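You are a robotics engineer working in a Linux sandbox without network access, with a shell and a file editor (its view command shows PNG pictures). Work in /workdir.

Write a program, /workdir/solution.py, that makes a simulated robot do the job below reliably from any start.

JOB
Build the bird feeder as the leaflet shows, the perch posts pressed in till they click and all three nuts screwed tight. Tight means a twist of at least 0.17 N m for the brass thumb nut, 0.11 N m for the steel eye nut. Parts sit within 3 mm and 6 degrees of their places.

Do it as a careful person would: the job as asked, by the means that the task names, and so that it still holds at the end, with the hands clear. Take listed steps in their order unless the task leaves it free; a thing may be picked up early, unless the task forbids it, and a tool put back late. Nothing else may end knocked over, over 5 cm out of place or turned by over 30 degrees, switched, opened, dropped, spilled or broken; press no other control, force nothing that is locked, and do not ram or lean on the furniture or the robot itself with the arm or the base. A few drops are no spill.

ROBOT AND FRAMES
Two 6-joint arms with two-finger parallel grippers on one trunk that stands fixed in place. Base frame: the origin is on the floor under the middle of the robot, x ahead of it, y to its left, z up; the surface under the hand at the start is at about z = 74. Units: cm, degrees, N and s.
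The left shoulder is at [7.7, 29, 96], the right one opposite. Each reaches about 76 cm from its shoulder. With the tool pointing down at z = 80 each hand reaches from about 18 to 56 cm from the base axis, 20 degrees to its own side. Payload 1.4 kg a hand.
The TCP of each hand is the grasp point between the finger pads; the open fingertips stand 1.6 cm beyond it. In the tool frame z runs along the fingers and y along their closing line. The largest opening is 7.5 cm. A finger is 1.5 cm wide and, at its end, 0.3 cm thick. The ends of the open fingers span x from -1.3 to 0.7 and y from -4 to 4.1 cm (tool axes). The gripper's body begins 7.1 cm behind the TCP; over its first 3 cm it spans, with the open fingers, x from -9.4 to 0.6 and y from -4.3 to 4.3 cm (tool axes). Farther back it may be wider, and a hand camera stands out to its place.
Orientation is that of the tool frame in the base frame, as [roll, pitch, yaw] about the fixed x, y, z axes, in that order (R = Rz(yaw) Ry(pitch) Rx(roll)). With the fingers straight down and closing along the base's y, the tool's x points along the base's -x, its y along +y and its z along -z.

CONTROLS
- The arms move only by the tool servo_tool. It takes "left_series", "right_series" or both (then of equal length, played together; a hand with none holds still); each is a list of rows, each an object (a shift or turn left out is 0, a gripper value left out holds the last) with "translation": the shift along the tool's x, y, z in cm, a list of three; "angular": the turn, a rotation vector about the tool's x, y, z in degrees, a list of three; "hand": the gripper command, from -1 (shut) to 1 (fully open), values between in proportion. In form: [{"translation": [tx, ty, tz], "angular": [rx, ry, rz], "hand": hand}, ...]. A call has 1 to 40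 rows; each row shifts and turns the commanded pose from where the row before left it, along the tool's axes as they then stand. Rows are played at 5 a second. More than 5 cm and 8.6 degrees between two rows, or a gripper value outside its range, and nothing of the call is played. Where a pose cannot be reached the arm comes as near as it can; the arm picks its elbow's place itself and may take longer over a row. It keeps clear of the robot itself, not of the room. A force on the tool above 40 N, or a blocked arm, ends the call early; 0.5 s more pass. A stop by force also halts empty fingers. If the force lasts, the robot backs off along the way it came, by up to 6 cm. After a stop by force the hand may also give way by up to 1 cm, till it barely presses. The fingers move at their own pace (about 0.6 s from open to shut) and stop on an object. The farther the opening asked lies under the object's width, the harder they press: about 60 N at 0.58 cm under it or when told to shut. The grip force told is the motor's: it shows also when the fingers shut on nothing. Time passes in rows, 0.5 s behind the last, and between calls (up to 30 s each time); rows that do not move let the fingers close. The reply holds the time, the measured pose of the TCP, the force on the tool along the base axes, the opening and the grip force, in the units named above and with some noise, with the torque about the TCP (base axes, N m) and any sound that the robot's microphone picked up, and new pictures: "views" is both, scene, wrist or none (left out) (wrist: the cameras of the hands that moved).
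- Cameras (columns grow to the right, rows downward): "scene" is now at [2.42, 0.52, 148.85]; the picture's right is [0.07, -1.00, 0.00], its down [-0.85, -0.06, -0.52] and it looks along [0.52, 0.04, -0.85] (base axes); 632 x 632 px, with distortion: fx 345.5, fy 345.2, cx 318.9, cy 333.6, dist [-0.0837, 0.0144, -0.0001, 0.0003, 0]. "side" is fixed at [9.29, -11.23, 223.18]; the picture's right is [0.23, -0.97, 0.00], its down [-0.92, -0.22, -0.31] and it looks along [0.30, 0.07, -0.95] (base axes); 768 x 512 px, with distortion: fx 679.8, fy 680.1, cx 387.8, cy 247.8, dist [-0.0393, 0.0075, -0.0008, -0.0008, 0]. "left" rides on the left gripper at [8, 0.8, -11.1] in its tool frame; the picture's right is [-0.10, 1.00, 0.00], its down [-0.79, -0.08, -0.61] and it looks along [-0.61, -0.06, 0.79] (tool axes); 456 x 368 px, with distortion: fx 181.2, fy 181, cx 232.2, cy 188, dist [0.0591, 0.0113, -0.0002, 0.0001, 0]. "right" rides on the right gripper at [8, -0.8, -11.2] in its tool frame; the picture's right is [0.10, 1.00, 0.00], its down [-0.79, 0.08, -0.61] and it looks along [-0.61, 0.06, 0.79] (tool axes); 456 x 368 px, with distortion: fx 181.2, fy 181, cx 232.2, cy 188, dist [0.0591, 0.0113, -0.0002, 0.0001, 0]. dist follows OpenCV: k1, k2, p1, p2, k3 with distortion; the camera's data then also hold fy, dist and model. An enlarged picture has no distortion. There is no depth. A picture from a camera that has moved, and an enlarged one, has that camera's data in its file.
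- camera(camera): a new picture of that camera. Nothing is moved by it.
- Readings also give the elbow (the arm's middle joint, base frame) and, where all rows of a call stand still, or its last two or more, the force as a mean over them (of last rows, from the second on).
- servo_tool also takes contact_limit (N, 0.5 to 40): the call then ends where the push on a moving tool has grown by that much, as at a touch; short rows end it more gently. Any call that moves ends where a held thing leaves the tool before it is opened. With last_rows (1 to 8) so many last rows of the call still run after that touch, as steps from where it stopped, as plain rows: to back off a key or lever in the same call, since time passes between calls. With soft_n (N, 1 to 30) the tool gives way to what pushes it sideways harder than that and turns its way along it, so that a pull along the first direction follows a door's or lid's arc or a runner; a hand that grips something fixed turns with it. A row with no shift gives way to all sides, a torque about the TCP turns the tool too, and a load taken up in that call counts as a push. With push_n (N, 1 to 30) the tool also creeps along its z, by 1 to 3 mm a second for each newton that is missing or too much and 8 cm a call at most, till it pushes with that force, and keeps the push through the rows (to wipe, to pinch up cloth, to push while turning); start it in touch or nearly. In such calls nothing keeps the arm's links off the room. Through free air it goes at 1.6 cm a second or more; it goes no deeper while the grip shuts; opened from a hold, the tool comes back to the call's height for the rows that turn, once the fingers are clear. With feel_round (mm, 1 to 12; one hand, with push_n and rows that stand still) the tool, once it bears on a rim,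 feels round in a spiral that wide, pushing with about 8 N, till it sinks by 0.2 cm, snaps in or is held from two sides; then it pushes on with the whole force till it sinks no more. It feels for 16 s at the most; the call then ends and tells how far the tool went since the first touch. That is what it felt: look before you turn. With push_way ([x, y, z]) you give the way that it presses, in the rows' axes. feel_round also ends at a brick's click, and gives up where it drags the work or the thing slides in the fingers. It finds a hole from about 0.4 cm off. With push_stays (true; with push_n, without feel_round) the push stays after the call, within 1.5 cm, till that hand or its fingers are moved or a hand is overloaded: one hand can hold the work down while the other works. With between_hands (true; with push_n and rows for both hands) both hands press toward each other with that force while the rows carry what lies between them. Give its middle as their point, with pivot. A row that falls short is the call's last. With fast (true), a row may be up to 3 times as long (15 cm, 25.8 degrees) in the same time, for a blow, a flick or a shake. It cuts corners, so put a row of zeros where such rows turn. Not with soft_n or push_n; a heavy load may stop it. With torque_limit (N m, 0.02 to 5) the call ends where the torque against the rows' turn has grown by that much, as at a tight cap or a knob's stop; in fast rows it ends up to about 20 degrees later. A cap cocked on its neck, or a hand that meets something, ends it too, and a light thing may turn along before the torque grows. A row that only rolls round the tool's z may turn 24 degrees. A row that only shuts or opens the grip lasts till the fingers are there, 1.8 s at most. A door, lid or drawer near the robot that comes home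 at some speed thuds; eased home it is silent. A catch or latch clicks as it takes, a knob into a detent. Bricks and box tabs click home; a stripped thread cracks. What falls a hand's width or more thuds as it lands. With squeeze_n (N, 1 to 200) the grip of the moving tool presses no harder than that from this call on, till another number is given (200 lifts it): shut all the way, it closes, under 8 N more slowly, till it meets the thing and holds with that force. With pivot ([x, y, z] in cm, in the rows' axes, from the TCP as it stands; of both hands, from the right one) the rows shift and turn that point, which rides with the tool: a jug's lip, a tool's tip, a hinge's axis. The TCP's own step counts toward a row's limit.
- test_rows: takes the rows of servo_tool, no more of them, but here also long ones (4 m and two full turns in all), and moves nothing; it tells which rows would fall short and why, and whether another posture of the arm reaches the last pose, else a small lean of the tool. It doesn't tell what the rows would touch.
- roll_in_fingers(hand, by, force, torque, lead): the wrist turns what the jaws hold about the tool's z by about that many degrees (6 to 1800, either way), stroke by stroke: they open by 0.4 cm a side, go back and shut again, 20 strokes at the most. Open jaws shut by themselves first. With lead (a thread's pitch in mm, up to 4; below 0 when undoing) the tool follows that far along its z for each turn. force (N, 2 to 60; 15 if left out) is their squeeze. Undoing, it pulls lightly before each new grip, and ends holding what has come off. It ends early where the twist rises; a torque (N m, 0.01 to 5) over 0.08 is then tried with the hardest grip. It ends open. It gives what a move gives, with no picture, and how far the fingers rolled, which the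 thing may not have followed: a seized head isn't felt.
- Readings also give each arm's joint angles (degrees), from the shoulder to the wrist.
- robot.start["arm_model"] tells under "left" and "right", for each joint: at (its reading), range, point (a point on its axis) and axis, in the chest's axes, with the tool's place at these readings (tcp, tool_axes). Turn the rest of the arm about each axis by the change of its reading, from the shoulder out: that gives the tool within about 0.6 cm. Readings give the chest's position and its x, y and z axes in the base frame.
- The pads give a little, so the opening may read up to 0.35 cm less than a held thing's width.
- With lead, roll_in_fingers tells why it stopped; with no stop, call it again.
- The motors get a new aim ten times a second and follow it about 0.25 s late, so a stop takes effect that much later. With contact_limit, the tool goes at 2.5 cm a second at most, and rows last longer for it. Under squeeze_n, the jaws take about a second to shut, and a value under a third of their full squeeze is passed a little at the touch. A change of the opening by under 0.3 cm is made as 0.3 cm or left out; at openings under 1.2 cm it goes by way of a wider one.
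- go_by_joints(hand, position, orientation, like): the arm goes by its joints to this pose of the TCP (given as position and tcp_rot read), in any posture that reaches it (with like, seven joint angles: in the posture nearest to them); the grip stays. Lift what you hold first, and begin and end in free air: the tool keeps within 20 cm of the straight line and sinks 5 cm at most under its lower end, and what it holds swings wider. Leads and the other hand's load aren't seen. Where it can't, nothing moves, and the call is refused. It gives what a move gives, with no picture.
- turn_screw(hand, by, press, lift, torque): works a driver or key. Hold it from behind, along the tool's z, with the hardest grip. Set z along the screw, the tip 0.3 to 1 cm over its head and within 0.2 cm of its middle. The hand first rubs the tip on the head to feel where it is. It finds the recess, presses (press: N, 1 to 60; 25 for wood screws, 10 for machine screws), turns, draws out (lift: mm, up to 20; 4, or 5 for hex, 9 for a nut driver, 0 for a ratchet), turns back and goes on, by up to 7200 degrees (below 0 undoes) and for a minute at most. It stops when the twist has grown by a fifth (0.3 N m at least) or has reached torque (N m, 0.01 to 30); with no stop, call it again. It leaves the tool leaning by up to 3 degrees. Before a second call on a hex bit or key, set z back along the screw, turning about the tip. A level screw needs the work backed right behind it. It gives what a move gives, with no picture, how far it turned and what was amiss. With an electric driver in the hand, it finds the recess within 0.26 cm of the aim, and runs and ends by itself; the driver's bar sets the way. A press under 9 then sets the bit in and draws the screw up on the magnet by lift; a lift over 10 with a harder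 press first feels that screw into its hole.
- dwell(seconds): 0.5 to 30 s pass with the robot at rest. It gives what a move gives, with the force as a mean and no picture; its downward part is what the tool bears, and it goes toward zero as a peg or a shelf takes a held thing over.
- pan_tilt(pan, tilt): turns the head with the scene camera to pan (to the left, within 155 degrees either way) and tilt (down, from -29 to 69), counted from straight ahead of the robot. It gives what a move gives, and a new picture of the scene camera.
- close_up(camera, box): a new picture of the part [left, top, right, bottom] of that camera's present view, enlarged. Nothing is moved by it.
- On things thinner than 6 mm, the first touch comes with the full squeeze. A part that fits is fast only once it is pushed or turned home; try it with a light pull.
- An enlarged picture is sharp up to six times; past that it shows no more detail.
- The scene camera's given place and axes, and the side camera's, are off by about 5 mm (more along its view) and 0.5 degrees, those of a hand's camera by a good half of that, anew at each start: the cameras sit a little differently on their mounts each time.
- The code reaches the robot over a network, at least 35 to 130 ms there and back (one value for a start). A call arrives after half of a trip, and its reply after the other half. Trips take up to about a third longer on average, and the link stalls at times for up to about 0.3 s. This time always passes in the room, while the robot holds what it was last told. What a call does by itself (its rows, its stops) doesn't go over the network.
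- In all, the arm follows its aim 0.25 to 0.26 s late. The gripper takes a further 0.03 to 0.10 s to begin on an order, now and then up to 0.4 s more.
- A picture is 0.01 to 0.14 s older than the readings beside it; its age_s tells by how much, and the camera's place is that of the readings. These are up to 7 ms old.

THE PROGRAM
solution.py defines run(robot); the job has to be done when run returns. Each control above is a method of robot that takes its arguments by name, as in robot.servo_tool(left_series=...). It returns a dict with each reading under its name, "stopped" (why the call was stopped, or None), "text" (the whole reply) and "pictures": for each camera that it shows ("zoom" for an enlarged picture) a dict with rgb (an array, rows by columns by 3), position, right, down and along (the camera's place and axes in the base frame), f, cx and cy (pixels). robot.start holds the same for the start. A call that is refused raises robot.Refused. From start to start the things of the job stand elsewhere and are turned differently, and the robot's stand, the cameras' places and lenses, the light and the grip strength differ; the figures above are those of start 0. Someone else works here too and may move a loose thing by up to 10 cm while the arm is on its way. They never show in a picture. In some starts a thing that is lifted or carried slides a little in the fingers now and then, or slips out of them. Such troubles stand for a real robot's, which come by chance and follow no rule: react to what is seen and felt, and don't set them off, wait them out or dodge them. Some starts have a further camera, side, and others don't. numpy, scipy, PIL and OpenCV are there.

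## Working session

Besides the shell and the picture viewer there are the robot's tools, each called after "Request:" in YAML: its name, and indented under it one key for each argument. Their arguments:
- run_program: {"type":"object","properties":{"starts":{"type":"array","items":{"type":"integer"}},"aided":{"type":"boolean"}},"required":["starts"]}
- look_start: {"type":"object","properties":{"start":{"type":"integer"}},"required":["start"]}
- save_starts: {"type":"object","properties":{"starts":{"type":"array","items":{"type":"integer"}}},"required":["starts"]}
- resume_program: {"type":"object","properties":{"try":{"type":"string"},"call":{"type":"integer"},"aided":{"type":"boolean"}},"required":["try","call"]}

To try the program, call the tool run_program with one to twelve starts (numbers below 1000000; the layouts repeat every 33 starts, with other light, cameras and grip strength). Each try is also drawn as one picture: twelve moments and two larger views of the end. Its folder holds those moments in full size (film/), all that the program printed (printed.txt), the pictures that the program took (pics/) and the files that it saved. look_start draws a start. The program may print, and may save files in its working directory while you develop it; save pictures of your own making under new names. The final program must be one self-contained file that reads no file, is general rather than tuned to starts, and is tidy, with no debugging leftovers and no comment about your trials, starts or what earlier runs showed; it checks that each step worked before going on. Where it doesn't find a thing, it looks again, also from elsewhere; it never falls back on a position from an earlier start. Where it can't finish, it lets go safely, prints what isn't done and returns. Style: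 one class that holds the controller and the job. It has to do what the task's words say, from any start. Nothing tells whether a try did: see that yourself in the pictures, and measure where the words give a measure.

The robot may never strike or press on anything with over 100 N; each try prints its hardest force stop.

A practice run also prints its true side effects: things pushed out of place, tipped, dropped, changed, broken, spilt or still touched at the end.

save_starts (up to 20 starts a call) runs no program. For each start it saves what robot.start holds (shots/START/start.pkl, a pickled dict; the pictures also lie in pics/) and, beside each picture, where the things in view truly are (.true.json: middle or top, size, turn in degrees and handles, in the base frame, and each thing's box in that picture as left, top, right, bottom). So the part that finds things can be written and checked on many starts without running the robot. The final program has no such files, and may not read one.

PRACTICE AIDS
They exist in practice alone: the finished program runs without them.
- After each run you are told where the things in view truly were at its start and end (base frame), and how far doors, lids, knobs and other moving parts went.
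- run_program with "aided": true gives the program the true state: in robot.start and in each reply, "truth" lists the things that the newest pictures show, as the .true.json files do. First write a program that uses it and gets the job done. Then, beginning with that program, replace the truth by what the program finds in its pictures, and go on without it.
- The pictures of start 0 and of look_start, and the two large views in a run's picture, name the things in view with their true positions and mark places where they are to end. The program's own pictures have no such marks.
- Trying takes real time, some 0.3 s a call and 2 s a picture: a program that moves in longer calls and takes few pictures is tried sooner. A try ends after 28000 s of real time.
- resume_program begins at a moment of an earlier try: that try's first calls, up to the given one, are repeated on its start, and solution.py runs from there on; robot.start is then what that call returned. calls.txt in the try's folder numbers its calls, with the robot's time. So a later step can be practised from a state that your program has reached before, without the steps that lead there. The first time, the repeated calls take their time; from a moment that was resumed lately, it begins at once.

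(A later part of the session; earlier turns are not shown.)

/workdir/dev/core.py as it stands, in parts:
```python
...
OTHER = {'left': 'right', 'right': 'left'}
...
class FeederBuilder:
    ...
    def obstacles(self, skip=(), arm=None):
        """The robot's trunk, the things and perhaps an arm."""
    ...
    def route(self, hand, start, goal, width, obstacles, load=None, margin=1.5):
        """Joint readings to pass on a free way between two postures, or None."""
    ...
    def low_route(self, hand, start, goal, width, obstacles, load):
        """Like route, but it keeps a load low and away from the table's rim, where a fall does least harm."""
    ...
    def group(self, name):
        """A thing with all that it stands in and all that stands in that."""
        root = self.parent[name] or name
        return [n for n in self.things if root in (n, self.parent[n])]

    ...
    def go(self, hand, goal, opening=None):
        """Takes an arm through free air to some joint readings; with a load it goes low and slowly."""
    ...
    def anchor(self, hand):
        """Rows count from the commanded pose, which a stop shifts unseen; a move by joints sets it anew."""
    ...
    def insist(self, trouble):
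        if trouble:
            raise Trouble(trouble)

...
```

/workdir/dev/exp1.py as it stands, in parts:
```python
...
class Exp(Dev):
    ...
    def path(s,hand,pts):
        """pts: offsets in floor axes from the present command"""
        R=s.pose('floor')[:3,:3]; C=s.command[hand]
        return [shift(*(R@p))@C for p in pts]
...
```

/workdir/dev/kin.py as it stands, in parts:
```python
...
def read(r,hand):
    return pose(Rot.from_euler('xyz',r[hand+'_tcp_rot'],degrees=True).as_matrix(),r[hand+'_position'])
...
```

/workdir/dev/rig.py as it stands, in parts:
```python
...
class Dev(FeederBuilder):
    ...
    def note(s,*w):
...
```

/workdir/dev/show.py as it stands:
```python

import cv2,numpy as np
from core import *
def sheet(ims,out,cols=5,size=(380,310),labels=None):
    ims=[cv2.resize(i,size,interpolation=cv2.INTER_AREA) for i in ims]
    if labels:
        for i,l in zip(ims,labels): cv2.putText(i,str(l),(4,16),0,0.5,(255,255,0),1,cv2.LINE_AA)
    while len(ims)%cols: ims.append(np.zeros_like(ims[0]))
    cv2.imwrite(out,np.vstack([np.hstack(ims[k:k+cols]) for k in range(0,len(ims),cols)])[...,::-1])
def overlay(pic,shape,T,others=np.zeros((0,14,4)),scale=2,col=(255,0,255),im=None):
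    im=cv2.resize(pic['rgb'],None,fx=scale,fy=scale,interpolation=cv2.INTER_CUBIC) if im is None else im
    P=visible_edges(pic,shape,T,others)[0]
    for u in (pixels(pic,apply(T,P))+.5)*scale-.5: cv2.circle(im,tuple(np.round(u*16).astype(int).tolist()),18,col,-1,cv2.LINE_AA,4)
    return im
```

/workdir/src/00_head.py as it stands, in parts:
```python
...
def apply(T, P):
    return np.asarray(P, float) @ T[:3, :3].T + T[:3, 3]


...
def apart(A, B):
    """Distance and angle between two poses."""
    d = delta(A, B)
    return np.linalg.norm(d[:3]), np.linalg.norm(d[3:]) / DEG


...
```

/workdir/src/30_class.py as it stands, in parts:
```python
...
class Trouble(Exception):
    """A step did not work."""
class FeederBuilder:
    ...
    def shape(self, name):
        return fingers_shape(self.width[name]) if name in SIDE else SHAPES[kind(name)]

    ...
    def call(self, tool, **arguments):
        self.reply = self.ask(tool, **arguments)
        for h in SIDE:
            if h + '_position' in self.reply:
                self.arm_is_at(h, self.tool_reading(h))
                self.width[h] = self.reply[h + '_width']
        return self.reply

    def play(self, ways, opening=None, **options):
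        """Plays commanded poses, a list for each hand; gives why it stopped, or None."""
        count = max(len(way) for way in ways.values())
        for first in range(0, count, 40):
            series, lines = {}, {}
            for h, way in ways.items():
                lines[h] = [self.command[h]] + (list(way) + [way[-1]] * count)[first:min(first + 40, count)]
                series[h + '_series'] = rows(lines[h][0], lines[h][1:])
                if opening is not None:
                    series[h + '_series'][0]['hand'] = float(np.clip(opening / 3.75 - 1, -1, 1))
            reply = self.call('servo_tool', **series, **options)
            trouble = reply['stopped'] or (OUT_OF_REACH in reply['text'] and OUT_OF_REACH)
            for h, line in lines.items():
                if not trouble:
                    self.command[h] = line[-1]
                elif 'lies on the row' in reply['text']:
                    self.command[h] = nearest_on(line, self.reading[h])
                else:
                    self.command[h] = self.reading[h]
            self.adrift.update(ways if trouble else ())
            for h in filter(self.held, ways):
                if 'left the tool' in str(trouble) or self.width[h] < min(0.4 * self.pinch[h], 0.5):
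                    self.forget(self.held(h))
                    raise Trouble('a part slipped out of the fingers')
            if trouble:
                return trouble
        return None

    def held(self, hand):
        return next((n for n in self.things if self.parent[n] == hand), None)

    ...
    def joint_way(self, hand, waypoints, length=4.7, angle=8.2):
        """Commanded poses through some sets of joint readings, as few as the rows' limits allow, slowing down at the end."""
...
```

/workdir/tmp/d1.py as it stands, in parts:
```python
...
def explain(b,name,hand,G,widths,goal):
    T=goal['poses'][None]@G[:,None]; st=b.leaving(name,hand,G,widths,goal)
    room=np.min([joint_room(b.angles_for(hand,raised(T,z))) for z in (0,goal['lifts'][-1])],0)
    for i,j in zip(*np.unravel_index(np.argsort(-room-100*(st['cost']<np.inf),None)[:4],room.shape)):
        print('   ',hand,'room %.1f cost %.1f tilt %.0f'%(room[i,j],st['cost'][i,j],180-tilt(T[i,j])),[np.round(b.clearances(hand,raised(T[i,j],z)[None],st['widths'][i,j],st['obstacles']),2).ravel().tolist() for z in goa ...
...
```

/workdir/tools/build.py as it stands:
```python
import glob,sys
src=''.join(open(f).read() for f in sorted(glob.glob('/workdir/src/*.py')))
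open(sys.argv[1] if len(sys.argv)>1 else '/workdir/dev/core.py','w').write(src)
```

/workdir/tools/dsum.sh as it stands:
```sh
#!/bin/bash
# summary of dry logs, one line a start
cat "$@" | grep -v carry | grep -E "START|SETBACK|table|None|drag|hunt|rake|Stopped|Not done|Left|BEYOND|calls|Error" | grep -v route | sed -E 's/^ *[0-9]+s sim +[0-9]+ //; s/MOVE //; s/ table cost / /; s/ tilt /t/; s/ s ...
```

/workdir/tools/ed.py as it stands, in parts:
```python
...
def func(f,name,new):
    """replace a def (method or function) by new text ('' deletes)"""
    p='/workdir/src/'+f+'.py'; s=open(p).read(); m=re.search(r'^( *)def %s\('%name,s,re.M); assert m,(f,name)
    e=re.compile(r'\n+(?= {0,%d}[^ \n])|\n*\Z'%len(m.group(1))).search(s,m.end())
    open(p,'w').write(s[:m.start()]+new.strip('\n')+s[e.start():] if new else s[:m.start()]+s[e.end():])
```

```bash
cd /workdir; ls runs/041_start53/ | head -20; sed -n '488,550p' runs/041_start53/moves.txt | cut -c1-330
```

```text
calls.txt
f0001.jpg
f0003.jpg
f0004.jpg
f0006.jpg
f0008.jpg
f0009.jpg
f0011.jpg
f0013.jpg
f0014.jpg
f0015.jpg
f0016.jpg
f0016.pkl
f0017.jpg
f0018.jpg
f0019.jpg
f0021.jpg
f0021.pkl
f0022.jpg
f0022.pkl
991 1136.8 (8.9) servo_tool {} rows[22] r p[41.91, -4.47, 93.61] F[1.9, 1.2, -0.3] M[0.04, -0.02, -0.05] w0.19 f53.8
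992 1137.7 (1.7) servo_tool {} rows[1] r p[42.0, -4.42, 93.5] F[2.3, 1.2, 1.6] M[0.06, -0.01, -0.03] w0.19 f54.0
998 1140.8 (4.5) servo_tool {'contact_limit': 7} rows[4] r p[42.7, -4.2, 92.34] F[-0.9, -1.3, -1.1] M[-0.05, -0.04, 0.06] w0.19 f54.2
    stopped in row 4 (right hand): the force on the tool changed by as much as was asked; the commanded pose now lies on the row's line, as far along as the tool got
999 1141.8 (2.1) servo_tool {} rows[2] r p[42.66, -4.22, 92.65] F[0.2, -0.4, -1.1] M[-0.02, 0.01, 0.02] w0.19 f54.3
1005 1144.5 (2.9) servo_tool {} rows[4] r p[42.12, -4.1, 92.74] F[0.0, -1.5, -0.3] M[0.0, -0.04, -0.09] w0.19 f53.5
1006 1145.8 (3.2) servo_tool {'contact_limit': 7} rows[9] r p[42.44, -3.98, 92.26] F[1.4, 0.9, 1.7] M[-0.1, -0.03, 0.07] w0.19 f53.5
    stopped in row 4 (right hand): the force on the tool changed by as much as was asked; the commanded pose now lies on the row's line, as far along as the tool got
1007 1146.8 (2.3) servo_tool {} rows[2] r p[42.38, -4.01, 92.64] F[-0.9, -0.3, -0.2] M[-0.01, -0.04, -0.02] w0.19 f53.6
1013 1149.3 (2.9) servo_tool {} rows[3] r p[42.12, -4.14, 92.78] F[0.0, -0.1, -0.4] M[-0.01, -0.1, -0.08] w0.19 f54.4
1014 1150.6 (2.9) servo_tool {'contact_limit': 7} rows[9] r p[42.38, -4.0, 92.4] F[-1.2, -1.5, -0.7] M[0.0, -0.05, 0.02] w0.19 f53.7
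    stopped in row 3 (right hand): the force on the tool changed by as much as was asked; the commanded pose now lies on the row's line, as far along as the tool got
1015 1151.6 (2.2) servo_tool {} rows[2] r p[42.32, -4.01, 92.75] F[-1.5, -0.9, -1.0] M[0.04, -0.03, 0.01] w0.19 f54.2
1021 1154.1 (3.0) servo_tool {} rows[3] r p[42.16, -4.17, 92.79] F[1.2, 1.0, 0.3] M[-0.02, -0.09, -0.07] w0.19 f54.2
1022 1155.5 (3.7) servo_tool {'contact_limit': 7} rows[9] r p[42.53, -4.08, 92.14] F[-2.5, -1.9, -2.2] M[-0.01, -0.06, 0.08] w0.22 f53.8
    stopped in row 4 (right hand): the force on the tool changed by as much as was asked; the commanded pose now lies on the row's line, as far along as the tool got
1023 1156.5 (2.4) servo_tool {} rows[2] r p[42.44, -4.09, 92.55] F[-2.7, -0.9, -1.9] M[0.01, -0.03, 0.03] w0.19 f53.7
1029 1159.1 (2.8) servo_tool {} rows[3] r p[42.18, -4.17, 92.8] F[0.9, -0.5, -0.7] M[0.0, -0.06, -0.09] w0.19 f53.7
1030 1160.5 (3.2) servo_tool {'contact_limit': 7} rows[9] r p[42.48, -4.03, 92.19] F[-1.2, -1.8, -1.2] M[-0.01, -0.01, 0.05] w0.19 f54.8
    stopped in row 4 (right hand): the force on the tool changed by as much as was asked; the commanded pose now lies on the row's line, as far along as the tool got
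1031 1161.5 (2.2) servo_tool {} rows[2] r p[42.44, -4.06, 92.54] F[0.7, 0.3, -0.1] M[0.01, 0.01, -0.01] w0.19 f54.2
1037 1163.9 (2.3) servo_tool {} rows[3] r p[42.14, -4.15, 92.72] F[1.0, 0.7, -0.7] M[-0.01, -0.06, -0.09] w0.19 f53.9
1038 1165.0 (2.2) servo_tool {} rows[2] r p[42.11, -4.17, 93.04] F[-0.7, -1.0, -1.1] M[-0.02, -0.08, -0.04] w0.19 f54.1
1039 1166.0 (2.1) servo_tool {} rows[2] r p[42.12, -4.2, 93.28] F[2.1, 0.9, -0.3] M[0.0, -0.05, -0.07] w0.19 f54.1
1040 1167.0 (2.2) servo_tool {} rows[2] r p[41.96, -4.18, 93.52] F[0.0, -0.2, -1.1] M[-0.03, -0.06, -0.06] w0.19 f54.0
1041 1168.4 (2.7) servo_tool {} rows[4] r p[41.68, -4.41, 97.46] F[-1.1, -1.6, -1.6] M[-0.01, -0.04, -0.02] w0.19 f54.0
1042 1169.2 (1.0) go_by_joints {'hand': 'right', 'position': [41.68, -4.41, 97.46], 'like': [33.5, 33.0, 0.0, 62.4, 74.2, 71.0, -64.5], 'orientation': [-178.4, 21.5, -79.90000000000002]} rows[0] r p[41.67, -4.42, 97.47] F[-0.7, -0.3, -0.4] M[-0.01, -0.01, -0.01] w0.19 f54.2
1043 1177.7 (10.6) servo_tool {} rows[38] r p[-5.6, -50.12, 89.02] F[-0.5, -1.3, -0.5] M[0.0, -0.02, -0.04] w0.19 f54.7
1054 1190.3 (12.0) servo_tool {} rows[39] r p[41.68, -4.43, 98.81] F[2.1, 0.0, -0.8] M[0.01, -0.02, 0.03] w0.19 f53.5
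1058 1192.2 (1.8) servo_tool {} rows[3] r p[41.72, -4.36, 95.8] F[1.3, 0.0, 1.1] M[0.03, 0.03, 0.02] w0.19 f54.2
1063 1198.3 (8.3) servo_tool {} rows[22] r p[41.68, -4.51, 94.58] F[-0.4, -0.7, 0.1] M[-0.01, -0.01, 0.03] w0.19 f53.9
1064 1199.5 (1.6) servo_tool {} rows[3] r p[41.71, -4.49, 94.34] F[-0.1, -0.2, -0.1] M[0.0, 0.02, -0.04] w0.19 f54.2
1070 1202.1 (2.7) servo_tool {'contact_limit': 7} rows[3] r p[41.88, -4.34, 92.88] F[1.9, 1.4, 5.0] M[-0.19, -0.07, -0.02] w0.19 f54.0
1073 1203.7 (2.9) servo_tool {} rows[2] r p[41.8, -4.39, 93.06] F[-1.6, -1.6, -0.4] M[0.01, -0.01, 0.03] w0.19 f54.0
1074 1204.7 (1.8) servo_tool {} rows[2] r p[41.8, -4.44, 93.29] F[-0.4, -0.2, 0.1] M[-0.02, 0.01, -0.02] w0.19 f54.1
1075 1205.8 (1.4) servo_tool {} rows[2] r p[41.73, -4.41, 93.5] F[-0.2, -0.1, -1.0] M[-0.02, -0.04, -0.02] w0.19 f54.3
1076 1207.2 (1.9) servo_tool {} rows[4] r p[41.76, -4.54, 97.55] F[-2.9, -1.1, -2.0] M[-0.04, 0.01, 0.0] w0.19 f53.8
1077 1215.7 (12.0) servo_tool {} rows[38] r p[-5.59, -50.07, 88.93] F[0.3, -1.1, -0.4] M[0.04, -0.01, -0.04] w0.19 f54.0
1088 1228.2 (14.4) servo_tool {} rows[38] r p[42.11, -4.57, 97.55] F[1.8, 1.3, 0.5] M[-0.03, 0.06, -0.02] w0.19 f54.0
1092 1230.4 (2.3) servo_tool {} rows[3] r p[42.07, -4.46, 94.49] F[-1.3, -1.0, -0.7] M[0.0, -0.02, 0.03] w0.19 f53.7
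1097 1232.3 (1.5) servo_tool {} rows[1] r p[42.14, -4.46, 94.54] F[-1.5, -1.7, -0.7] M[0.03, -0.01, -0.02] w0.19 f54.3
1098 1233.2 (1.2) servo_tool {} rows[1] r p[42.13, -4.47, 94.39] F[0.0, -0.1, 0.2] M[-0.03, 0.0, -0.03] w0.19 f54.6
1099 1238.2 (11.1) servo_tool {} rows[22] r p[42.28, -4.41, 93.01] F[1.4, 0.0, -0.4] M[-0.01, -0.04, 0.02] w0.19 f53.4
1100 1239.2 (2.5) servo_tool {} rows[2] r p[42.3, -4.4, 92.77] F[1.0, 0.4, 0.6] M[-0.05, -0.01, 0.02] w0.19 f53.9
1106 1242.0 (3.3) servo_tool {'contact_limit': 7} rows[4] r p[42.29, -4.41, 91.41] F[-0.5, -0.2, -0.5] M[-0.04, 0.0, 0.02] w0.19 f53.5
1109 1245.0 (5.4) servo_tool {'contact_limit': 7} rows[9] r p[42.28, -4.37, 87.44] F[0.6, 0.1, -0.1] M[-0.02, 0.01, -0.02] w0.19 f53.6
1112 1247.2 (3.6) servo_tool {'contact_limit': 7} rows[4] r p[42.31, -4.32, 85.68] F[0.9, 1.1, 0.3] M[-0.01, -0.04, 0.0] w0.19 f53.6
1115 1248.9 (2.5) servo_tool {} rows[2] r p[42.3, -4.32, 85.72] F[-0.1, -0.6, -2.2] M[-0.04, -0.03, 0.0] w0.19 f53.2
1116 1249.9 (2.0) servo_tool {} rows[2] r p[42.27, -4.3, 85.89] F[-0.4, -0.7, -1.2] M[-0.03, -0.05, -0.02] w0.19 f54.0
1117 1250.9 (2.0) servo_tool {} rows[2] r p[42.26, -4.33, 86.2] F[0.5, 0.5, -1.6] M[-0.02, -0.01, 0.01] w0.19 f53.7
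1118 1251.9 (2.1) servo_tool {} rows[2] r p[42.26, -4.27, 86.43] F[0.5, 0.5, -0.5] M[0.02, 0.0, 0.01] w0.19 f54.1
1119 1254.5 (4.8) servo_tool {} rows[10] r p[42.19, -4.53, 96.05] F[-2.0, 0.5, -1.2] M[-0.04, -0.02, -0.01] w0.19 f53.6
1120 1263.1 (11.0) servo_tool {} rows[38] r p[-5.48, -50.1, 88.91] F[0.4, 0.0, -0.7] M[0.01, -0.02, -0.01] w0.19 f53.5
1131 1275.8 (11.2) servo_tool {} rows[38] r p[42.22, -4.62, 97.54] F[1.6, 1.5, 0.2] M[0.01, 0.02, -0.01] w0.19 f53.6
1135 1277.9 (1.8) servo_tool {} rows[3] r p[42.22, -4.67, 94.63] F[0.7, 0.6, 0.1] M[-0.02, 0.03, -0.01] w0.19 f54.3
1140 1279.8 (1.2) servo_tool {} rows[1] r p[42.07, -4.73, 94.37] F[1.4, 1.3, -0.6] M[-0.05, 0.01, 0.02] w0.19 f54.5
1141 1280.7 (1.1) servo_tool {} rows[1] r p[42.16, -4.7, 94.46] F[-1.8, -1.1, -0.7] M[0.03, 0.0, -0.02] w0.19 f53.6
1142 1285.7 (6.2) servo_tool {} rows[22] r p[42.22, -4.64, 93.16] F[-0.3, -0.2, -1.7] M[-0.01, 0.03, -0.01] w0.19 f54.0
1143 1286.7 (1.4) servo_tool {} rows[2] r p[42.25, -4.65, 93.03] F[0.8, 0.6, 0.5] M[0.01, 0.01, 0.01] w0.19 f54.2
1149 1289.5 (3.1) servo_tool {'contact_limit': 7} rows[4] r p[42.47, -4.51, 91.69] F[1.8, 0.3, 0.6] M[-0.04, -0.02, -0.01] w0.19 f54.2
```

```bash
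cd /workdir; cat dev/rig.py; cat tools/res.sh; cat tools/seg.sh; cat tools/mk.py
```

```text
"""dev wrapper: logging, pictures, snapshots for resume"""
from core import *
import core,sys,pickle,time,os,traceback,glob
from show import overlay
np.set_printoptions(suppress=True,linewidth=200,precision=2)
class Proxy:
    def __init__(s,robot,n=0): s.r=robot; s.n=n; s.start=robot.start; s.Refused=robot.Refused; s.t=robot.start['t']; s.log=open('moves.txt','w',buffering=1); s.w={}; s.w0=time.time()
    def __getattr__(s,k):
        def f(**a):
            w=time.time(); out=getattr(s.r,k)(**a); w=time.time()-w; s.w[k]=s.w.get(k,0)+w; s.n+=1; s.t=out.get('t',s.t)
            if k not in('close_up','test_rows'):
                hs=[h for h in SIDE if h+'_series' in a or a.get('hand')==h]
                s.log.write('%d %.1f (%.1f) %s %s rows%s %s\n'%(s.n,s.t,w,k,{x:v for x,v in a.items() if 'series' not in x},[len(a.get(h+'_series',[])) for h in hs],' '.join('%s p%s F%s M%s w%s f%s'%(h[0],out[h+'_position'],out[h+'_force'],out[h+'_ft_torque'],out[h+'_width'],out[h+'_finger_force']) for h in hs))+''.join('    '+l+'\n' for l in said(out)))
            return out
        return f
def said(r): return [l for l in r['text'].split('\n') if l and not l.startswith(('left_','right_','chest','head','t:')) and 'joints allow' not in l and 'stops so far' not in l]
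class Dev(FeederBuilder):
    k=0; keep=True; most=12; tries=4
    def note(s,*w):
        if w[0]=='fit':
            _,n,p,f=w; s.k+=1
            print('   [%d] %s %s s%.2f n%d part%.2f moved%.2f odd%.0f'%(s.k,p['camera'],n,f['score'],f['count'],f['part'],f['moved'],f.get('odd',0)))
            if s.keep:
                im=p.get('im'); p['im']=overlay(p,s.shape(n),f['pose'],s.screens(p,n),1.5,(255,0,255) if f['score']>0.38 else (255,0,0),im); p.setdefault('k',s.k)
                cv2.imwrite('f%04d.jpg'%p['k'],p['im'][...,::-1])
                if n in s.things and (s.parent[n] in SIDE or s.keep=='all'): pickle.dump(dict(pic={k:p[k] for k in('rgb','f','cx','cy','camera')},view=s.pose(s.eye(p['camera'])),poses={m:s.pose(m) for m in s.things+list(SIDE)},width=dict(s.width),name=n),open('f%04d.pkl'%p['k'],'wb'))
        elif w[0]=='around':
            _,p,sh,f,ap=w; s.k+=1; print('   [%d] %s ALL s%.2f n%d part0.00 moved%.2f odd%.0f'%(s.k,p['camera'],f['score'],f['count'],ap[0],f.get('odd',0)))
            if s.keep: p['im']=overlay(p,sh,f['pose'],NOTHING,1.5,(0,255,255)); p.setdefault('k',s.k); cv2.imwrite('f%04d.jpg'%p['k'],p['im'][...,::-1])
        elif w[0]=='route':
            if w[1]: print('#%d %.0fs carry'%(s.robot.n,s.robot.t),w[1],'RRT' if not w[2] else 'zmax %.0f'%s.tools_at(s.carrier(w[1]),np.array(w[2]))[:,2,3].max())
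        elif w[0]=='snap': s.snap(w[1:])
        elif w[0]=='move': print('#%d %.0fs'%(s.robot.n,s.robot.t),say(w[1]))
        elif w[0]=='setback': print('#%d %.0fs SETBACK'%(s.robot.n,s.robot.t),w[1],[(f.name,f.lineno) for f in traceback.extract_tb(w[1].__traceback__)[1:]] if isinstance(w[1],Trouble) else traceback.format_exc()); s.bad=getattr(s,'bad',0)+1; s.snap('setback'); assert s.bad<s.most and s.setbacks<s.tries,'enough'
        elif w[0]=='offsets':
            if str(w[1])!=getattr(s,'lastoff',''): print('      off',w[1])
            s.lastoff=str(w[1])
        elif w[0]=='hunted':
            M=w[1]; im=M['rgb'].copy(); view=inv(s.pose(s.eye(M['camera'])))
            for n in s.things: overlay(M,s.shape(n),view@s.pose(n),s.screens(M,n),1,im=im)
            cv2.imwrite('hunt%d.jpg'%s.robot.n,im[...,::-1]); print('hunted; missing',[n for n in THINGS if n not in s.things])
        elif w[0]=='survey':
            M=w[1]; im=M['rgb'].copy(); view=inv(s.pose('scene'))
            for n in s.things: overlay(M,s.shape(n),view@s.pose(n),s.screens(M,n),1,im=im)
            cv2.imwrite('survey%d.jpg'%s.robot.n,cv2.resize(im[im.shape[0]//4:im.shape[0]*4//5],None,fx=.6,fy=.6,interpolation=cv2.INTER_AREA)[...,::-1]); print('missing',[n for n in THINGS if n not in s.things])
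        else: print('#%d %.0fs'%(s.robot.n,s.robot.t),*[said({'text':x}) if isinstance(x,str) and '\n' in x else x for x in w])
    def snap(s,tag=''):
        d={k:v for k,v in s.__dict__.items() if k!='robot'}
        d['lens']={c:{k:v for k,v in p.items() if k in('rgb','f','cx','cy','dist')} for c,p in s.lens.items()}; d['reply']={k:v for k,v in s.reply.items() if k!='pictures'}
        pickle.dump(d,open('snap%04d.pkl'%s.robot.n,'wb')); print('SNAP',s.robot.n,tag,'t=%.0f wall %.0f cpu %.0f'%(s.robot.t,time.time()-s.robot.w0,time.process_time()),{k:int(v) for k,v in s.robot.w.items()})
def boot(robot,snap=None):
    sys.stdout=open('out.txt','w',buffering=1)
    if snap is None: return Dev(Proxy(robot))
    b=Dev.__new__(Dev); b.__dict__.update(pickle.load(open(snap,'rb'))); b.robot=Proxy(robot,int(snap[-8:-4])); b.__dict__.setdefault('adrift',set()); b.__dict__.setdefault('mirages',[]); return b
def say(m): return None if m is None else 'MOVE %s %s RELAY cost %.1f w%.1f slant %.0f grasp %s'%(m['name'],m['hand'],m['cost'],m['width'],apart(m['grasp'],m['reach'])[1],m['grasp'][:3,2:].T.ravel()) if m.get('relayed') else 'MOVE %s %s %s cost %.1f w%.1f tilt %.0f slant %.0f to %s grasp at %s'%(m['name'],m['hand'],'fit' if m['goal']['fits'] else 'table',m['cost'],m['width'],180-tilt(m['target']@m['grasp']),apart(m['grasp'],m['reach'])[1],m['target'][:3,3],m['grasp'][:3,3])
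#!/bin/bash
# res.sh RUNNO : summary of a batch
cd /workdir; date
for d in runs/$1_start*; do echo "== $d $(grep SNAP $d/out.txt | tail -1 | cut -d' ' -f2- | grep -oE 't=[0-9]+ wall [0-9]+')"; grep -E "SETBACK|Stopped|Not done|built|undone|Error|s rake|s drag |hunted" $d/out.txt | sed -E "s/\('([a-z_]+)', [0-9]+\)/\1/g; s/; the commanded pose.*one//; s/np.float64//" | cut -c1-${W:-190}; done
#!/bin/bash
# seg.sh RUN FROMCALL TOCALL [f] : compact log; f = with fits
awk -v a=$2 -v b=$3 -v f=$4 '{ if ($1 ~ /^#[0-9]+$/) n=substr($1,2)+0; else if ($1=="SNAP") n=$2+0; if (n<a || n>b) next;
 if ($1 ~ /^\[/) { if (f!="") { nm=$3; k=4; if ($4 !~ /^s[0-9]/) {nm=nm $4; k=5}; printf "%s%s:%s/%s/%s/%s ", $1, substr($2,1,1), nm, substr($k,2), substr($(k+3),6), substr($NF,4) } }
 else if ($1=="off") printf " %s", substr($0,7); else printf "\n%s ", $0 }' runs/$1/out.txt | sed 's/  */ /g' | cut -c1-${W:-200}
echo
#!/usr/bin/env python3
"""mk.py RUN CALL 'body' -> writes a dev solution.py"""
import sys,subprocess,textwrap
snap='' if sys.argv[1]=='-' else ",'/workdir/runs/%s/snap%04d.pkl'"%(sys.argv[1],int(sys.argv[2]))
open('/workdir/solution.py','w').write('''import sys; sys.path.insert(0,'/workdir/dev')
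from rig import *
def run(robot):
    b=boot(robot%s)
    def do(*names):
        for n in names:
            while n not in b.seat:
                m=b.plan(n); print(say(m)); b.carry_out(m); b.snap(n)
    try:
%s
    except Exception: print(traceback.format_exc())
'''%(snap,textwrap.indent(sys.argv[3],' '*8)))
subprocess.run(['python3','/workdir/tools/build.py'],cwd='/workdir')
```

```bash
cd /workdir; awk '$1+0>=470 && $1+0<=548 || (p && /^    /) {print; p=1; next} {p=0}' runs/041_start53/moves.txt | cut -c1-260
```

```text
472 582.8 (1.4) servo_tool {} rows[2] r p[33.76, 18.7, 76.33] F[0.3, 0.5, 1.6] M[0.0, -0.01, 0.01] w1.44 f54.3
473 584.4 (1.8) servo_tool {} rows[5] r p[33.85, 18.7, 75.78] F[-0.7, -2.2, 2.9] M[-0.04, 0.04, 0.01] w1.44 f54.2
474 585.7 (1.3) servo_tool {} rows[1] r p[33.86, 18.71, 75.7] F[-2.2, -1.2, 3.7] M[0.02, 0.03, 0.0] w1.94 f0.0
475 586.7 (1.4) servo_tool {} rows[1] r p[33.95, 18.53, 75.71] F[-2.6, -3.3, 4.7] M[0.07, 0.03, 0.01] w2.62 f0.1
476 588.4 (2.1) servo_tool {} rows[5] r p[33.93, 18.61, 79.38] F[0.8, 0.5, -0.9] M[-0.03, 0.01, 0.04] w2.64 f0.0
478 598.9 (7.6) servo_tool {} rows[32] r p[-5.6, -50.28, 88.81] F[1.6, 0.1, -0.2] M[0.0, -0.05, -0.04] w2.64 f0.0
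479 603.3 (5.8) servo_tool {} rows[18] l p[32.79, 17.24, 82.1] F[-0.7, -0.1, -0.1] M[-0.01, 0.01, -0.03] w3.84 f0.0
482 604.7 (1.0) servo_tool {} rows[2] l p[33.05, 17.31, 77.94] F[1.1, -0.5, 0.8] M[0.03, 0.01, 0.03] w3.84 f0.1
484 606.6 (2.2) servo_tool {} rows[6] l p[32.99, 17.37, 76.29] F[0.1, 0.9, 2.4] M[0.0, 0.01, 0.02] w3.84 f0.2
486 607.9 (1.9) servo_tool {'squeeze_n': 50} rows[1] l p[32.95, 17.42, 76.26] F[0.0, -0.9, -0.8] M[0.04, -0.01, 0.0] w1.44 f54.2
487 609.5 (3.2) servo_tool {} rows[5] l p[33.05, 17.51, 80.27] F[-0.5, 0.3, 0.1] M[-0.02, -0.03, 0.03] w1.44 f54.2
490 614.5 (9.0) servo_tool {} rows[19] l p[47.69, -10.33, 82.95] F[-0.2, 0.2, -0.8] M[0.03, 0.0, -0.03] w1.44 f53.7
494 616.4 (2.7) servo_tool {} rows[3] l p[49.01, -11.16, 81.45] F[1.0, 3.0, 5.9] M[0.0, -0.08, 0.0] w1.44 f54.2
497 618.4 (2.9) servo_tool {} rows[1] l p[48.25, -10.58, 79.77] F[1.7, -1.1, -0.3] M[-0.03, 0.05, 0.0] w1.44 f54.3
498 619.2 (1.5) servo_tool {} rows[1] l p[48.25, -10.48, 79.75] F[3.4, -1.7, -0.5] M[-0.01, 0.01, -0.02] w1.44 f54.0
499 620.0 (1.4) servo_tool {} rows[1] l p[48.38, -10.54, 79.97] F[-1.0, 0.9, 0.5] M[0.03, -0.01, 0.0] w1.44 f53.9
500 625.1 (9.2) servo_tool {} rows[22] l p[48.41, -10.84, 79.46] F[3.0, -1.2, 1.9] M[0.03, 0.04, 0.02] w1.44 f53.9
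501 626.5 (2.4) servo_tool {} rows[4] l p[48.42, -10.87, 79.32] F[2.3, 0.8, 4.0] M[0.03, 0.06, -0.02] w1.44 f53.8
502 627.5 (1.5) servo_tool {} rows[2] l p[48.48, -10.76, 79.46] F[4.3, -0.6, 1.0] M[0.04, 0.01, 0.0] w1.44 f54.2
505 628.8 (2.1) servo_tool {} rows[1] l p[48.28, -10.6, 79.44] F[3.3, -0.2, -1.2] M[0.01, 0.06, -0.04] w1.44 f54.2
506 629.8 (2.1) servo_tool {} rows[1] l p[48.28, -10.5, 79.73] F[4.1, -1.7, -2.0] M[0.04, 0.0, -0.02] w1.44 f54.4
507 630.6 (1.5) servo_tool {} rows[1] l p[48.23, -10.5, 79.62] F[2.7, -0.5, -1.0] M[-0.03, 0.04, 0.0] w1.44 f53.9
508 635.6 (10.7) servo_tool {} rows[22] l p[48.27, -10.61, 79.47] F[4.6, -1.0, 2.1] M[0.07, -0.01, 0.0] w1.44 f53.7
509 637.2 (4.0) servo_tool {} rows[4] l p[48.29, -10.67, 79.32] F[-4.1, 2.5, 4.3] M[-0.02, 0.03, 0.0] w1.44 f54.2
510 638.2 (2.5) servo_tool {} rows[2] l p[48.29, -10.66, 79.49] F[3.5, -2.0, -1.6] M[-0.07, 0.04, -0.02] w1.44 f54.3
513 639.5 (2.0) servo_tool {} rows[1] l p[48.12, -10.47, 79.54] F[1.9, -1.9, -0.2] M[-0.03, 0.02, -0.01] w1.44 f54.0
514 640.3 (1.9) servo_tool {} rows[1] l p[48.14, -10.53, 79.79] F[2.9, -1.3, -0.3] M[-0.05, 0.03, -0.02] w1.44 f54.4
515 641.1 (1.6) servo_tool {} rows[1] l p[48.24, -10.42, 79.84] F[-3.1, 2.4, 1.3] M[-0.03, 0.01, -0.01] w1.44 f53.4
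516 642.9 (2.8) servo_tool {} rows[6] l p[48.17, -10.63, 79.35] F[2.4, -1.9, 2.0] M[0.01, 0.02, 0.0] w1.44 f54.3
517 644.1 (2.0) servo_tool {} rows[3] l p[48.27, -10.68, 78.85] F[-3.1, 1.2, 0.3] M[-0.05, 0.0, 0.03] w1.44 f53.7
520 645.6 (1.9) servo_tool {} rows[1] l p[48.11, -10.54, 78.52] F[2.6, -1.5, -1.4] M[-0.02, 0.02, 0.01] w1.94 f0.2
521 647.4 (2.5) servo_tool {} rows[5] l p[48.02, -10.49, 82.59] F[4.4, -1.9, -1.3] M[-0.02, 0.03, 0.02] w1.94 f0.1
524 654.6 (6.5) servo_tool {} rows[28] l p[-5.02, 50.56, 85.28] F[0.2, 0.2, 0.9] M[0.03, -0.03, 0.0] w1.94 f0.0
525 661.2 (7.5) servo_tool {} rows[27] r p[48.21, -11.29, 83.82] F[-3.4, -0.6, -0.1] M[-0.01, 0.03, 0.0] w3.94 f0.1
528 662.6 (1.5) servo_tool {} rows[2] r p[48.18, -11.33, 79.61] F[-1.4, -1.0, -0.3] M[0.0, 0.02, 0.04] w3.94 f0.1
530 663.7 (0.7) servo_tool {} rows[1] r p[48.2, -11.08, 79.71] F[-1.2, -1.2, -0.3] M[0.04, 0.03, -0.01] w3.94 f0.1
531 665.5 (1.3) servo_tool {} rows[6] r p[48.13, -10.96, 78.05] F[0.0, -0.6, 1.1] M[0.02, 0.01, -0.04] w3.94 f0.0
533 666.5 (1.1) servo_tool {} rows[1] r p[48.01, -10.79, 77.95] F[-0.6, -0.5, -0.1] M[-0.01, -0.03, -0.03] w3.94 f0.1
534 667.6 (2.1) servo_tool {'squeeze_n': 50} rows[1] r p[48.01, -10.81, 77.94] F[0.2, -0.5, 0.9] M[-0.01, 0.0, 0.01] w1.44 f54.3
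535 668.6 (1.8) servo_tool {} rows[2] r p[47.99, -10.82, 77.88] F[1.6, -0.6, 6.5] M[0.0, -0.03, -0.03] w1.44 f53.9
536 669.6 (1.6) servo_tool {} rows[2] r p[47.99, -10.85, 77.79] F[2.0, 1.3, 10.3] M[0.03, -0.04, 0.01] w1.44 f54.0
537 670.6 (1.9) servo_tool {} rows[2] r p[48.0, -10.91, 77.74] F[-1.8, -0.9, 10.7] M[0.03, -0.04, 0.01] w1.44 f53.7
538 671.6 (1.7) servo_tool {} rows[2] r p[47.97, -10.89, 77.59] F[-1.6, 0.1, 13.3] M[0.08, 0.01, 0.0] w1.44 f54.0
    heard: snap
539 672.8 (2.0) servo_tool {} rows[3] r p[48.02, -10.87, 77.86] F[1.5, 0.9, 0.4] M[0.04, -0.01, 0.02] w1.44 f54.3
540 673.8 (1.2) servo_tool {} rows[1] r p[48.02, -10.85, 77.97] F[-0.2, -0.5, -1.0] M[0.02, 0.0, -0.01] w3.05 f0.0
541 675.4 (1.9) servo_tool {} rows[5] r p[48.0, -10.87, 81.78] F[1.6, 0.9, -1.1] M[-0.02, -0.02, 0.0] w3.05 f0.1
542 682.6 (5.9) servo_tool {} rows[29] r p[-5.61, -50.31, 88.88] F[-0.8, 0.9, 1.4] M[0.05, 0.0, -0.03] w3.05 f0.0
543 686.1 (2.6) servo_tool {} rows[13] l p[24.56, 34.76, 79.46] F[0.0, 0.7, 1.1] M[0.0, 0.01, -0.01] w4.13 f0.0
546 687.7 (1.0) servo_tool {} rows[2] l p[24.57, 34.64, 75.72] F[1.0, 2.0, 4.1] M[0.04, 0.15, -0.07] w4.13 f0.0
    stopped in row 2 (left hand): the force on the tool passed its limit at 40 N (the readings are from after the stop); the commanded pose is now the measured one
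547 689.3 (1.2) servo_tool {} rows[5] l p[24.57, 34.52, 79.69] F[0.6, 0.4, -1.1] M[0.01, -0.01, -0.03] w4.13 f0.1
548 690.1 (0.6) go_by_joints {'hand': 'left', 'position': [24.57, 34.52, 79.69], 'like': [-32.1, 5.8, 0.0, 147.8, 27.7, 82.2, 59.4], 'orientation': [-177.1, -7.399999999999998, -88.7]} rows[0] l p[24.61, 34.55, 79.7] F[0.2, -0.3, -1.5] M[-0.01, -0.02, 0.01] w4
```

```bash
cd /workdir; grep -E "^ *(490|494|497|498|499|500|521|524)[ :.]" runs/041_start53/calls.txt | cut -c1-700; grep -rh "joints allow" runs/*/*.txt | sed -E 's/[0-9.-]+/N/g' | sort | uniq -c | sort -rn | head -5; W=260 tools/seg.sh 041_start53 486 526
```

```text
490 614.5 s servo_tool
494 616.4 s servo_tool
497 618.4 s servo_tool
498 619.2 s servo_tool
499 620.0 s servo_tool
500 625.1 s servo_tool
521 647.4 s servo_tool
524 654.6 s servo_tool
      6 left joints allow a turn about the tool's z of: [N, N]
      3 right joints allow a turn about the tool's z of: [N, N]
      1 dict_keys(['stopped', 'text', 't', 'left_position', 'left_tcp_rot', 'left_force', 'left_ft_torque', 'left_width', 'left_finger_force', 'left_joint angles', 'left_elbow', 'right_position', 'right_tcp_rot', 'right_force', 'right_ft_torque', 'right_width', 'right_finger_force', 'right_joint angles', 'right_elbow', "left joints allow a turn about the tool's z of", 'chest position', 'chest axes', 'head pan, tilt', 'pictures'])

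#486 608s closed 1.44 1.59 
#488 610s in hand [-0.04 -0. -0.01 0.1 0.78 0.04] 
#489 610s carry post 4 zmax 83 off [0.05 0.04 1.15] off [0.44 0.06 0.64] off [0.49 0.08 0.5 ]
#501 626s probed 0.23 [2.3, 0.8, 4.0] [0.03, 0.06, -0.02] off [-0.02 -0.05 0.8 ] off [0.17 0. 0.65] off [0.28 0.02 0.5 ]
#509 637s probed 0.23 [-4.1, 2.5, 4.3] [-0.02, 0.03, 0.0] off [-0.06 0.07 0.98] off [ 0.18 -0.02 0.5 ] off [ 0.26 0.09 -0.01]
#517 644s probed 0.74 [-3.1, 1.2, 0.3] [-0.05, 0.0, 0.03] off [ 0.12 0.14 -0.01] off [ 0.15 0.06 -0.1 ]
#523 647s left at [True] True 
SNAP 523 ('install', ('post',)) t=647 wall 1179 cpu 93 {'servo_tool': 787, 'pan_tilt': 2, 'close_up': 293} 
```

```bash
cd /workdir; cat src/00_head.py
```

```text
"""Builds the bird feeder of the leaflet with two arms.

Every part has an edge model that is fitted to enlarged pictures.  One Kalman filter joins these
fits: it holds the poses of the parts and cameras and the errors of both arms' readings.  A planner
picks hand, grip and path for each part, and each step is checked by sight and touch.
Lengths are in cm, forces in N; angles are in degrees, but radians inside six-vectors.
"""
import collections
import contextlib
import itertools

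import cv2
import numpy as np
from scipy.sparse import csr_matrix
from scipy.sparse.csgraph import dijkstra
from scipy.spatial import ConvexHull, KDTree
from scipy.spatial.transform import Rotation

TABLE = 74.0
SIDE = {'left': 1, 'right': -1}
OTHER = {'left': 'right', 'right': 'left'}
JOINT_LOW = np.array([-148.0, -88, 2, -88, 2, -118])
JOINT_HIGH = np.array([173.0, 118, 175, 88, 178, 118])
STRETCHED = 30    # with the elbow straighter than this, the soft arm starts to swing
X, Y, UP = np.eye(3)
DEG = np.pi / 180


# ---------------------------------------------------------------- poses

def unit(v):
    v = np.asarray(v, float)
    return v / (np.linalg.norm(v, axis=-1, keepdims=True) + 1e-12)


def shift(x=0.0, y=0.0, z=0.0):
    T = np.eye(4)
    T[:3, 3] = x, y, z
    return T


def turn(axis, degrees):
    """Pose, or array of poses, turned about the axis 0, 1 or 2."""
    a = np.asarray(degrees, float) * DEG
    T = np.zeros(a.shape + (4, 4))
    i, j = (axis + 1) % 3, (axis + 2) % 3
    T[..., axis, axis] = T[..., 3, 3] = 1
    T[..., i, i] = T[..., j, j] = np.cos(a)
    T[..., j, i] = np.sin(a)
    T[..., i, j] = -np.sin(a)
    return T


def frame(R, p):
    T = np.eye(4)
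    T[:3, :3], T[:3, 3] = R, p
    return T


def inv(T):
    return np.linalg.inv(T)


def apply(T, P):
    return np.asarray(P, float) @ T[:3, :3].T + T[:3, 3]


def step(d):
    """The pose that a six-vector (shift, rotation vector) stands for."""
    return frame(cv2.Rodrigues(np.array(d[3:], float))[0], d[:3])


def delta(A, B):
    """The six-vector from pose A to pose B, in A's axes."""
    D = inv(A) @ B
    return np.r_[D[:3, 3], Rotation.from_matrix(D[:3, :3]).as_rotvec()]


def apart(A, B):
    """Distance and angle between two poses."""
    d = delta(A, B)
    return np.linalg.norm(d[:3]), np.linalg.norm(d[3:]) / DEG


def adjoint(T):
    R = T[:3, :3]
    return np.block([[R, np.cross(T[:3, 3], R.T).T], [np.zeros((3, 3)), R]])


def spread(place, angle):
    """Covariance of a six-vector from its standard deviations (one or three each)."""
    return np.diag(np.r_[np.ones(3) * place, np.ones(3) * angle * DEG] ** 2)


def level_spread(T, middle, place, yaw, height=0.04, lean=0.3):
    """Covariance, in its own axes, of a thing at T that may slide and turn on a level surface."""
    A = adjoint(frame(T[:3, :3].T, middle))
    return A @ spread((place, place, height), (lean, lean, yaw)) @ A.T


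def heading(v):
    return np.arctan2(v[1], v[0]) / DEG


def tilt(T):
    return np.arccos(np.clip(T[2, 2], -1, 1)) / DEG


def straight(A, B, length=4.0, angle=7.0):
    """Poses on the straight way from A (left out) to B."""
    far, turned = apart(A, B)
    n = max(1, int(np.ceil(max(far / length, turned / angle))))
    d = delta(A, B)
    return [A @ step(d * k / n) for k in range(1, n + 1)]


def nearest_on(line, T):
    """The pose on a line of poses that is nearest to T."""
    dense = [line[0]] + [P for A, B in zip(line, line[1:]) for P in straight(A, B, 0.02, 0.3)]
    return min(dense, key=lambda P: np.linalg.norm(P[:3, 3] - T[:3, 3]) + np.linalg.norm(P[:3, :3] - T[:3, :3]))


def rows(start, way):
    """The servo's rows that lead through some poses."""
    steps = [delta(A, B) for A, B in zip([start] + list(way), way)]
    return [dict(translation=d[:3].tolist(), angular=(d[3:] / DEG).tolist()) for d in steps]


# ---------------------------------------------------------------- the arm

def links(hand, q):
    """Frames of an arm's six links and of its tool, for one set of joint angles or many."""
    q, s = np.asarray(q, float), SIDE[hand]
    F = [shift(6, 30 * s, 96) @ turn(2, -s * q[..., 0])]
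    F.append(F[-1] @ shift(2, 0, 0) @ turn(1, q[..., 1]))
    F.append(F[-1] @ shift(0, 0, 26.4) @ turn(1, q[..., 2]))
    F.append(F[-1] @ shift(-6, 0, 24.5) @ turn(1, q[..., 3]))
    F.append(F[-1] @ shift(0, 0, 7.4) @ turn(0, s * (90 - q[..., 4])))
    F.append(F[-1] @ turn(2, -s * q[..., 5]))
    F.append(F[-1] @ shift(4.39, 0, 16.63))
    return F


def joint_angles(hand, T):
    """Joint angles for one tool pose or many; nan beyond the arm's length."""
    s = SIDE[hand]
    wrist = (T @ [-4.39, 0, -16.63, 1])[..., :3] - [6, 30 * s, 96]
    swing = np.arctan2(wrist[..., 1], wrist[..., 0])
    local = turn(2, -swing / DEG) @ T
    pitch = (np.arctan2(local[..., 0, 2], local[..., 2, 2]) + 1) % (2 * np.pi) - 1
    side = np.arcsin(np.clip(-local[..., 1, 2], -1, 1))
    out = np.hypot(wrist[..., 0], wrist[..., 1]) - 2 - 7.4 * np.sin(pitch)
    high = wrist[..., 2] - 7.4 * np.cos(pitch)
    upper, fore = 26.4, np.hypot(24.5, 6)
    cosine = (out ** 2 + high ** 2 - upper ** 2 - fore ** 2) / (2 * upper * fore)
    bend = np.arccos(np.where(np.abs(cosine) <= 1, cosine, np.nan))
    shoulder = np.arctan2(out, high) - np.arctan2(fore * np.sin(bend), upper + fore * np.cos(bend))
    elbow = bend + np.arctan2(6, 24.5)
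    rest = turn(0, -side / DEG) @ turn(1, -pitch / DEG) @ local
    roll = np.arctan2(rest[..., 1, 0], rest[..., 0, 0])
    return np.stack([-s * swing, shoulder, elbow, pitch - shoulder - elbow,
                     np.pi / 2 - s * side, -s * roll], -1) / DEG


def joint_room(q):
    """Degrees left to the nearest joint stop or to the stretched elbow; negative beyond them."""
    low = np.maximum(JOINT_LOW, [-148, -88, STRETCHED, -88, 15, -118])
    high = np.minimum(JOINT_HIGH, [173, 118, 165, 88, 165, 118])
    return np.nan_to_num(np.minimum(q - low, high - q).min(-1), nan=-99)


def wrist_reach(q):
    """How far the wrist lies out from the shoulder's upright axis."""
    upper, fore, hand = (np.cumsum(q[..., 1:4], -1) * DEG).T
    return 2 + 26.4 * np.sin(upper) + 24.5 * np.sin(fore) - 6 * np.cos(fore) + 7.4 * np.sin(hand)


def joint_twists(hand, F):
    """What one degree of each joint does, as columns of six-vectors in the base frame."""
    s = SIDE[hand]
    axes = [-s * F[0][:3, 2], F[1][:3, 1], F[2][:3, 1], F[3][:3, 1], -s * F[4][:3, 0], -s * F[5][:3, 2]]
    return np.array([np.r_[np.cross(f[:3, 3], a), a] for f, a in zip(F, axes)]).T * DEG


def joint_loads(hand, F):
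    """Torque of the arm's own weight on each joint, N m."""
    twists, load = joint_twists(hand, F) / DEG, np.zeros(6)
    for link, middle, mass in ((1, (0, 0, 13), 1.3), (2, (-4, 0, 12), 0.9), (3, (0, 0, 5), 0.45),
                               (4, (0, 0, 2), 0.4), (5, (0, 0, 6), 0.7)):
        weight = -0.0981 * mass * UP
        load[:link + 1] += (np.r_[weight, np.cross(apply(F[link], middle), weight)] @ twists)[:link + 1]
    return load
```

```bash
cd /workdir; cat > tmp/parks.py <<'E'
import re,glob,numpy as np
rows=[]
for f in sorted(glob.glob('runs/0[34]*_start*/moves.txt')):
    for l in open(f):
        m=re.match(r'(\d+) .*rows\[(\d+)\] ([lr]) p\[([-\d.]+), ([-\d.]+), ([-\d.]+)\]',l)
        if m:
            p=np.array([float(m.group(i)) for i in (4,5,6)]); p[1]=abs(p[1])
            d=p-[-5.6,50.2,88.9]
            if np.linalg.norm(d)<6 and int(m.group(2))>8: rows.append((np.linalg.norm(d),f,m.group(1),m.group(2),d))
print(len(rows),np.percentile([r[0] for r in rows],[50,90,99]))
for r in sorted(rows,key=lambda r:-r[0])[:25]: print('%.2f'%r[0],*r[1:4],np.round(r[4],2))
E
python3 tmp/parks.py
```

```text
576 [0.2126024  0.42491175 2.39190692]
5.92 runs/033_start4/moves.txt 837 40 [0.1  0.09 5.92]
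5.80 runs/041_start54/moves.txt 894 20 [-2.16 -0.27  5.38]
5.35 runs/041_start53/moves.txt 203 40 [3.69 3.67 1.23]
5.21 runs/033_start11/moves.txt 1033 40 [4.16 0.71 3.06]
3.83 runs/033_start4/moves.txt 868 40 [0.01 0.   3.83]
3.68 runs/041_start53/moves.txt 524 28 [ 0.58  0.36 -3.62]
1.96 runs/041_start57/moves.txt 247 40 [1.24 0.77 1.31]
1.75 runs/033_start4/moves.txt 734 40 [-0.05 -0.05  1.75]
1.00 runs/042_start54/moves.txt 18 22 [-0.71 -0.14  0.69]
0.94 runs/033_start11/moves.txt 835 27 [-0.73 -0.57  0.14]
0.88 runs/041_start55/moves.txt 87 40 [0.37 0.38 0.7 ]
0.82 runs/041_start59/moves.txt 984 25 [-0.58 -0.44  0.37]
0.78 runs/033_start11/moves.txt 545 31 [-0.72 -0.29  0.1 ]
0.78 runs/033_start11/moves.txt 882 30 [-0.71 -0.32  0.03]
0.71 runs/033_start11/moves.txt 1603 20 [-0.24 -0.59 -0.32]
0.68 runs/033_start11/moves.txt 1080 20 [-0.19  0.23  0.61]
0.67 runs/041_start59/moves.txt 838 27 [-0.32 -0.26  0.53]
0.67 runs/036_start12/moves.txt 704 33 [-0.24 -0.06 -0.62]
0.64 runs/036_start12/moves.txt 764 28 [-0.26 -0.05 -0.58]
0.64 runs/041_start54/moves.txt 934 32 [ 0.   -0.26  0.58]
0.62 runs/033_start11/moves.txt 313 14 [-0.37 -0.32 -0.38]
0.62 runs/036_start12/moves.txt 724 31 [-0.05  0.09 -0.61]
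0.61 runs/041_start56/moves.txt 802 33 [-0.19 -0.3   0.5 ]
0.61 runs/030_start8/moves.txt 80 40 [0.13 0.37 0.47]
0.60 runs/041_start54/moves.txt 663 15 [-0.12 -0.24  0.54]
```

```bash
cd /workdir; cat > tmp/e1.py <<'E'
import sys; sys.path.insert(0,'tools')
from ed import *
func('50_move','go','''    def go(self, hand, goal, opening=None, again=True):
        """Takes an arm through free air to some joint readings; with a load it goes low and slowly."""
        self.anchor(hand)
        name = self.held(hand)
        load = None if name is None else apply(self.value[name], self.shape(name)['points'])
        skip = [n for n in self.things if name and name in (n, self.parent[n])]
        trip = hand, self.angles[hand], goal, max(self.width[hand], opening or 0), self.obstacles(skip, OTHER[hand]), load
        passing = name and self.low_route(*trip)
        self.note('route', name, passing)
        for margin in (2.8, 2.2, 1.6, 1.2, 0.8):
            passing = passing or self.route(*trip, margin)
        if not passing:
            raise Trouble(f'the {hand} arm finds no free way')
        self.insist(self.play({hand: self.joint_way(hand, passing, 2.6 if name else 4.7)}, opening))
        if again and self.astray(hand):
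            self.go(hand, goal, opening, False)

    def astray(self, hand):
        """Whether a hand in free air is farther from its command than the soft joints explain."""
        far, turned = apart(self.command[hand], self.reading[hand])
        return far > 1.2 or turned > 2.2
''')
func('50_move','anchor','''    def anchor(self, hand):
        """Rows count from the commanded pose, which a stop shifts unseen; a move by joints sets it anew."""
        if hand in self.adrift or self.astray(hand):
            self.adrift.discard(hand)
            self.command[hand] = T = self.reading[hand]
            with contextlib.suppress(Trouble):
                self.call('go_by_joints', hand=hand, position=T[:3, 3].tolist(), like=self.reply[hand + '_joint angles'],
                          orientation=Rotation.from_matrix(T[:3, :3]).as_euler('xyz', degrees=True).tolist())
''')
E
python3 tmp/e1.py; python3 - <<'E'
import re
p='/workdir/dev/rig.py'; s=open(p).read()
if 'def play' not in s:
    s=s.replace("    def snap(s,tag=''):","""    def play(s,ways,*a,**k):
        r=super().play(ways,*a,**k)
        if hasattr(s.robot,'log'): s.robot.log.write(''.join('      lag %s %.2f %.2f\\n'%(h[0],*apart(s.command[h],s.reading[h])) for h in ways))
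        return r
    def snap(s,tag=''):""")
    open(p,'w').write(s)
E
python3 tools/build.py; cat tools/dry.sh; cat tools/ed.py; nproc
```

```text
#!/bin/bash
# dry.sh starts... : two processes
export OMP_NUM_THREADS=1 OPENBLAS_NUM_THREADS=1
cd /workdir; python3 tools/build.py
printf "%s\n" "$@" | xargs -P ${P:-2} -I{} sh -c "python3 tmp/dry2.py v $R {} > tmp/dry/{}.txt 2>&1"
for s in "$@"; do cat tmp/dry/$s.txt; done | tools/dsum.sh
import re
def sub(f,a,b,n=1):
    p='/workdir/src/'+f+'.py'; s=open(p).read(); assert s.count(a)>=1,(f,a[:60]); assert n!=1 or s.count(a)==1,('many',f,a[:60]); open(p,'w').write(s.replace(a,b))
def func(f,name,new):
    """replace a def (method or function) by new text ('' deletes)"""
    p='/workdir/src/'+f+'.py'; s=open(p).read(); m=re.search(r'^( *)def %s\('%name,s,re.M); assert m,(f,name)
    e=re.compile(r'\n+(?= {0,%d}[^ \n])|\n*\Z'%len(m.group(1))).search(s,m.end())
    open(p,'w').write(s[:m.start()]+new.strip('\n')+s[e.start():] if new else s[:m.start()]+s[e.end():])
2
```

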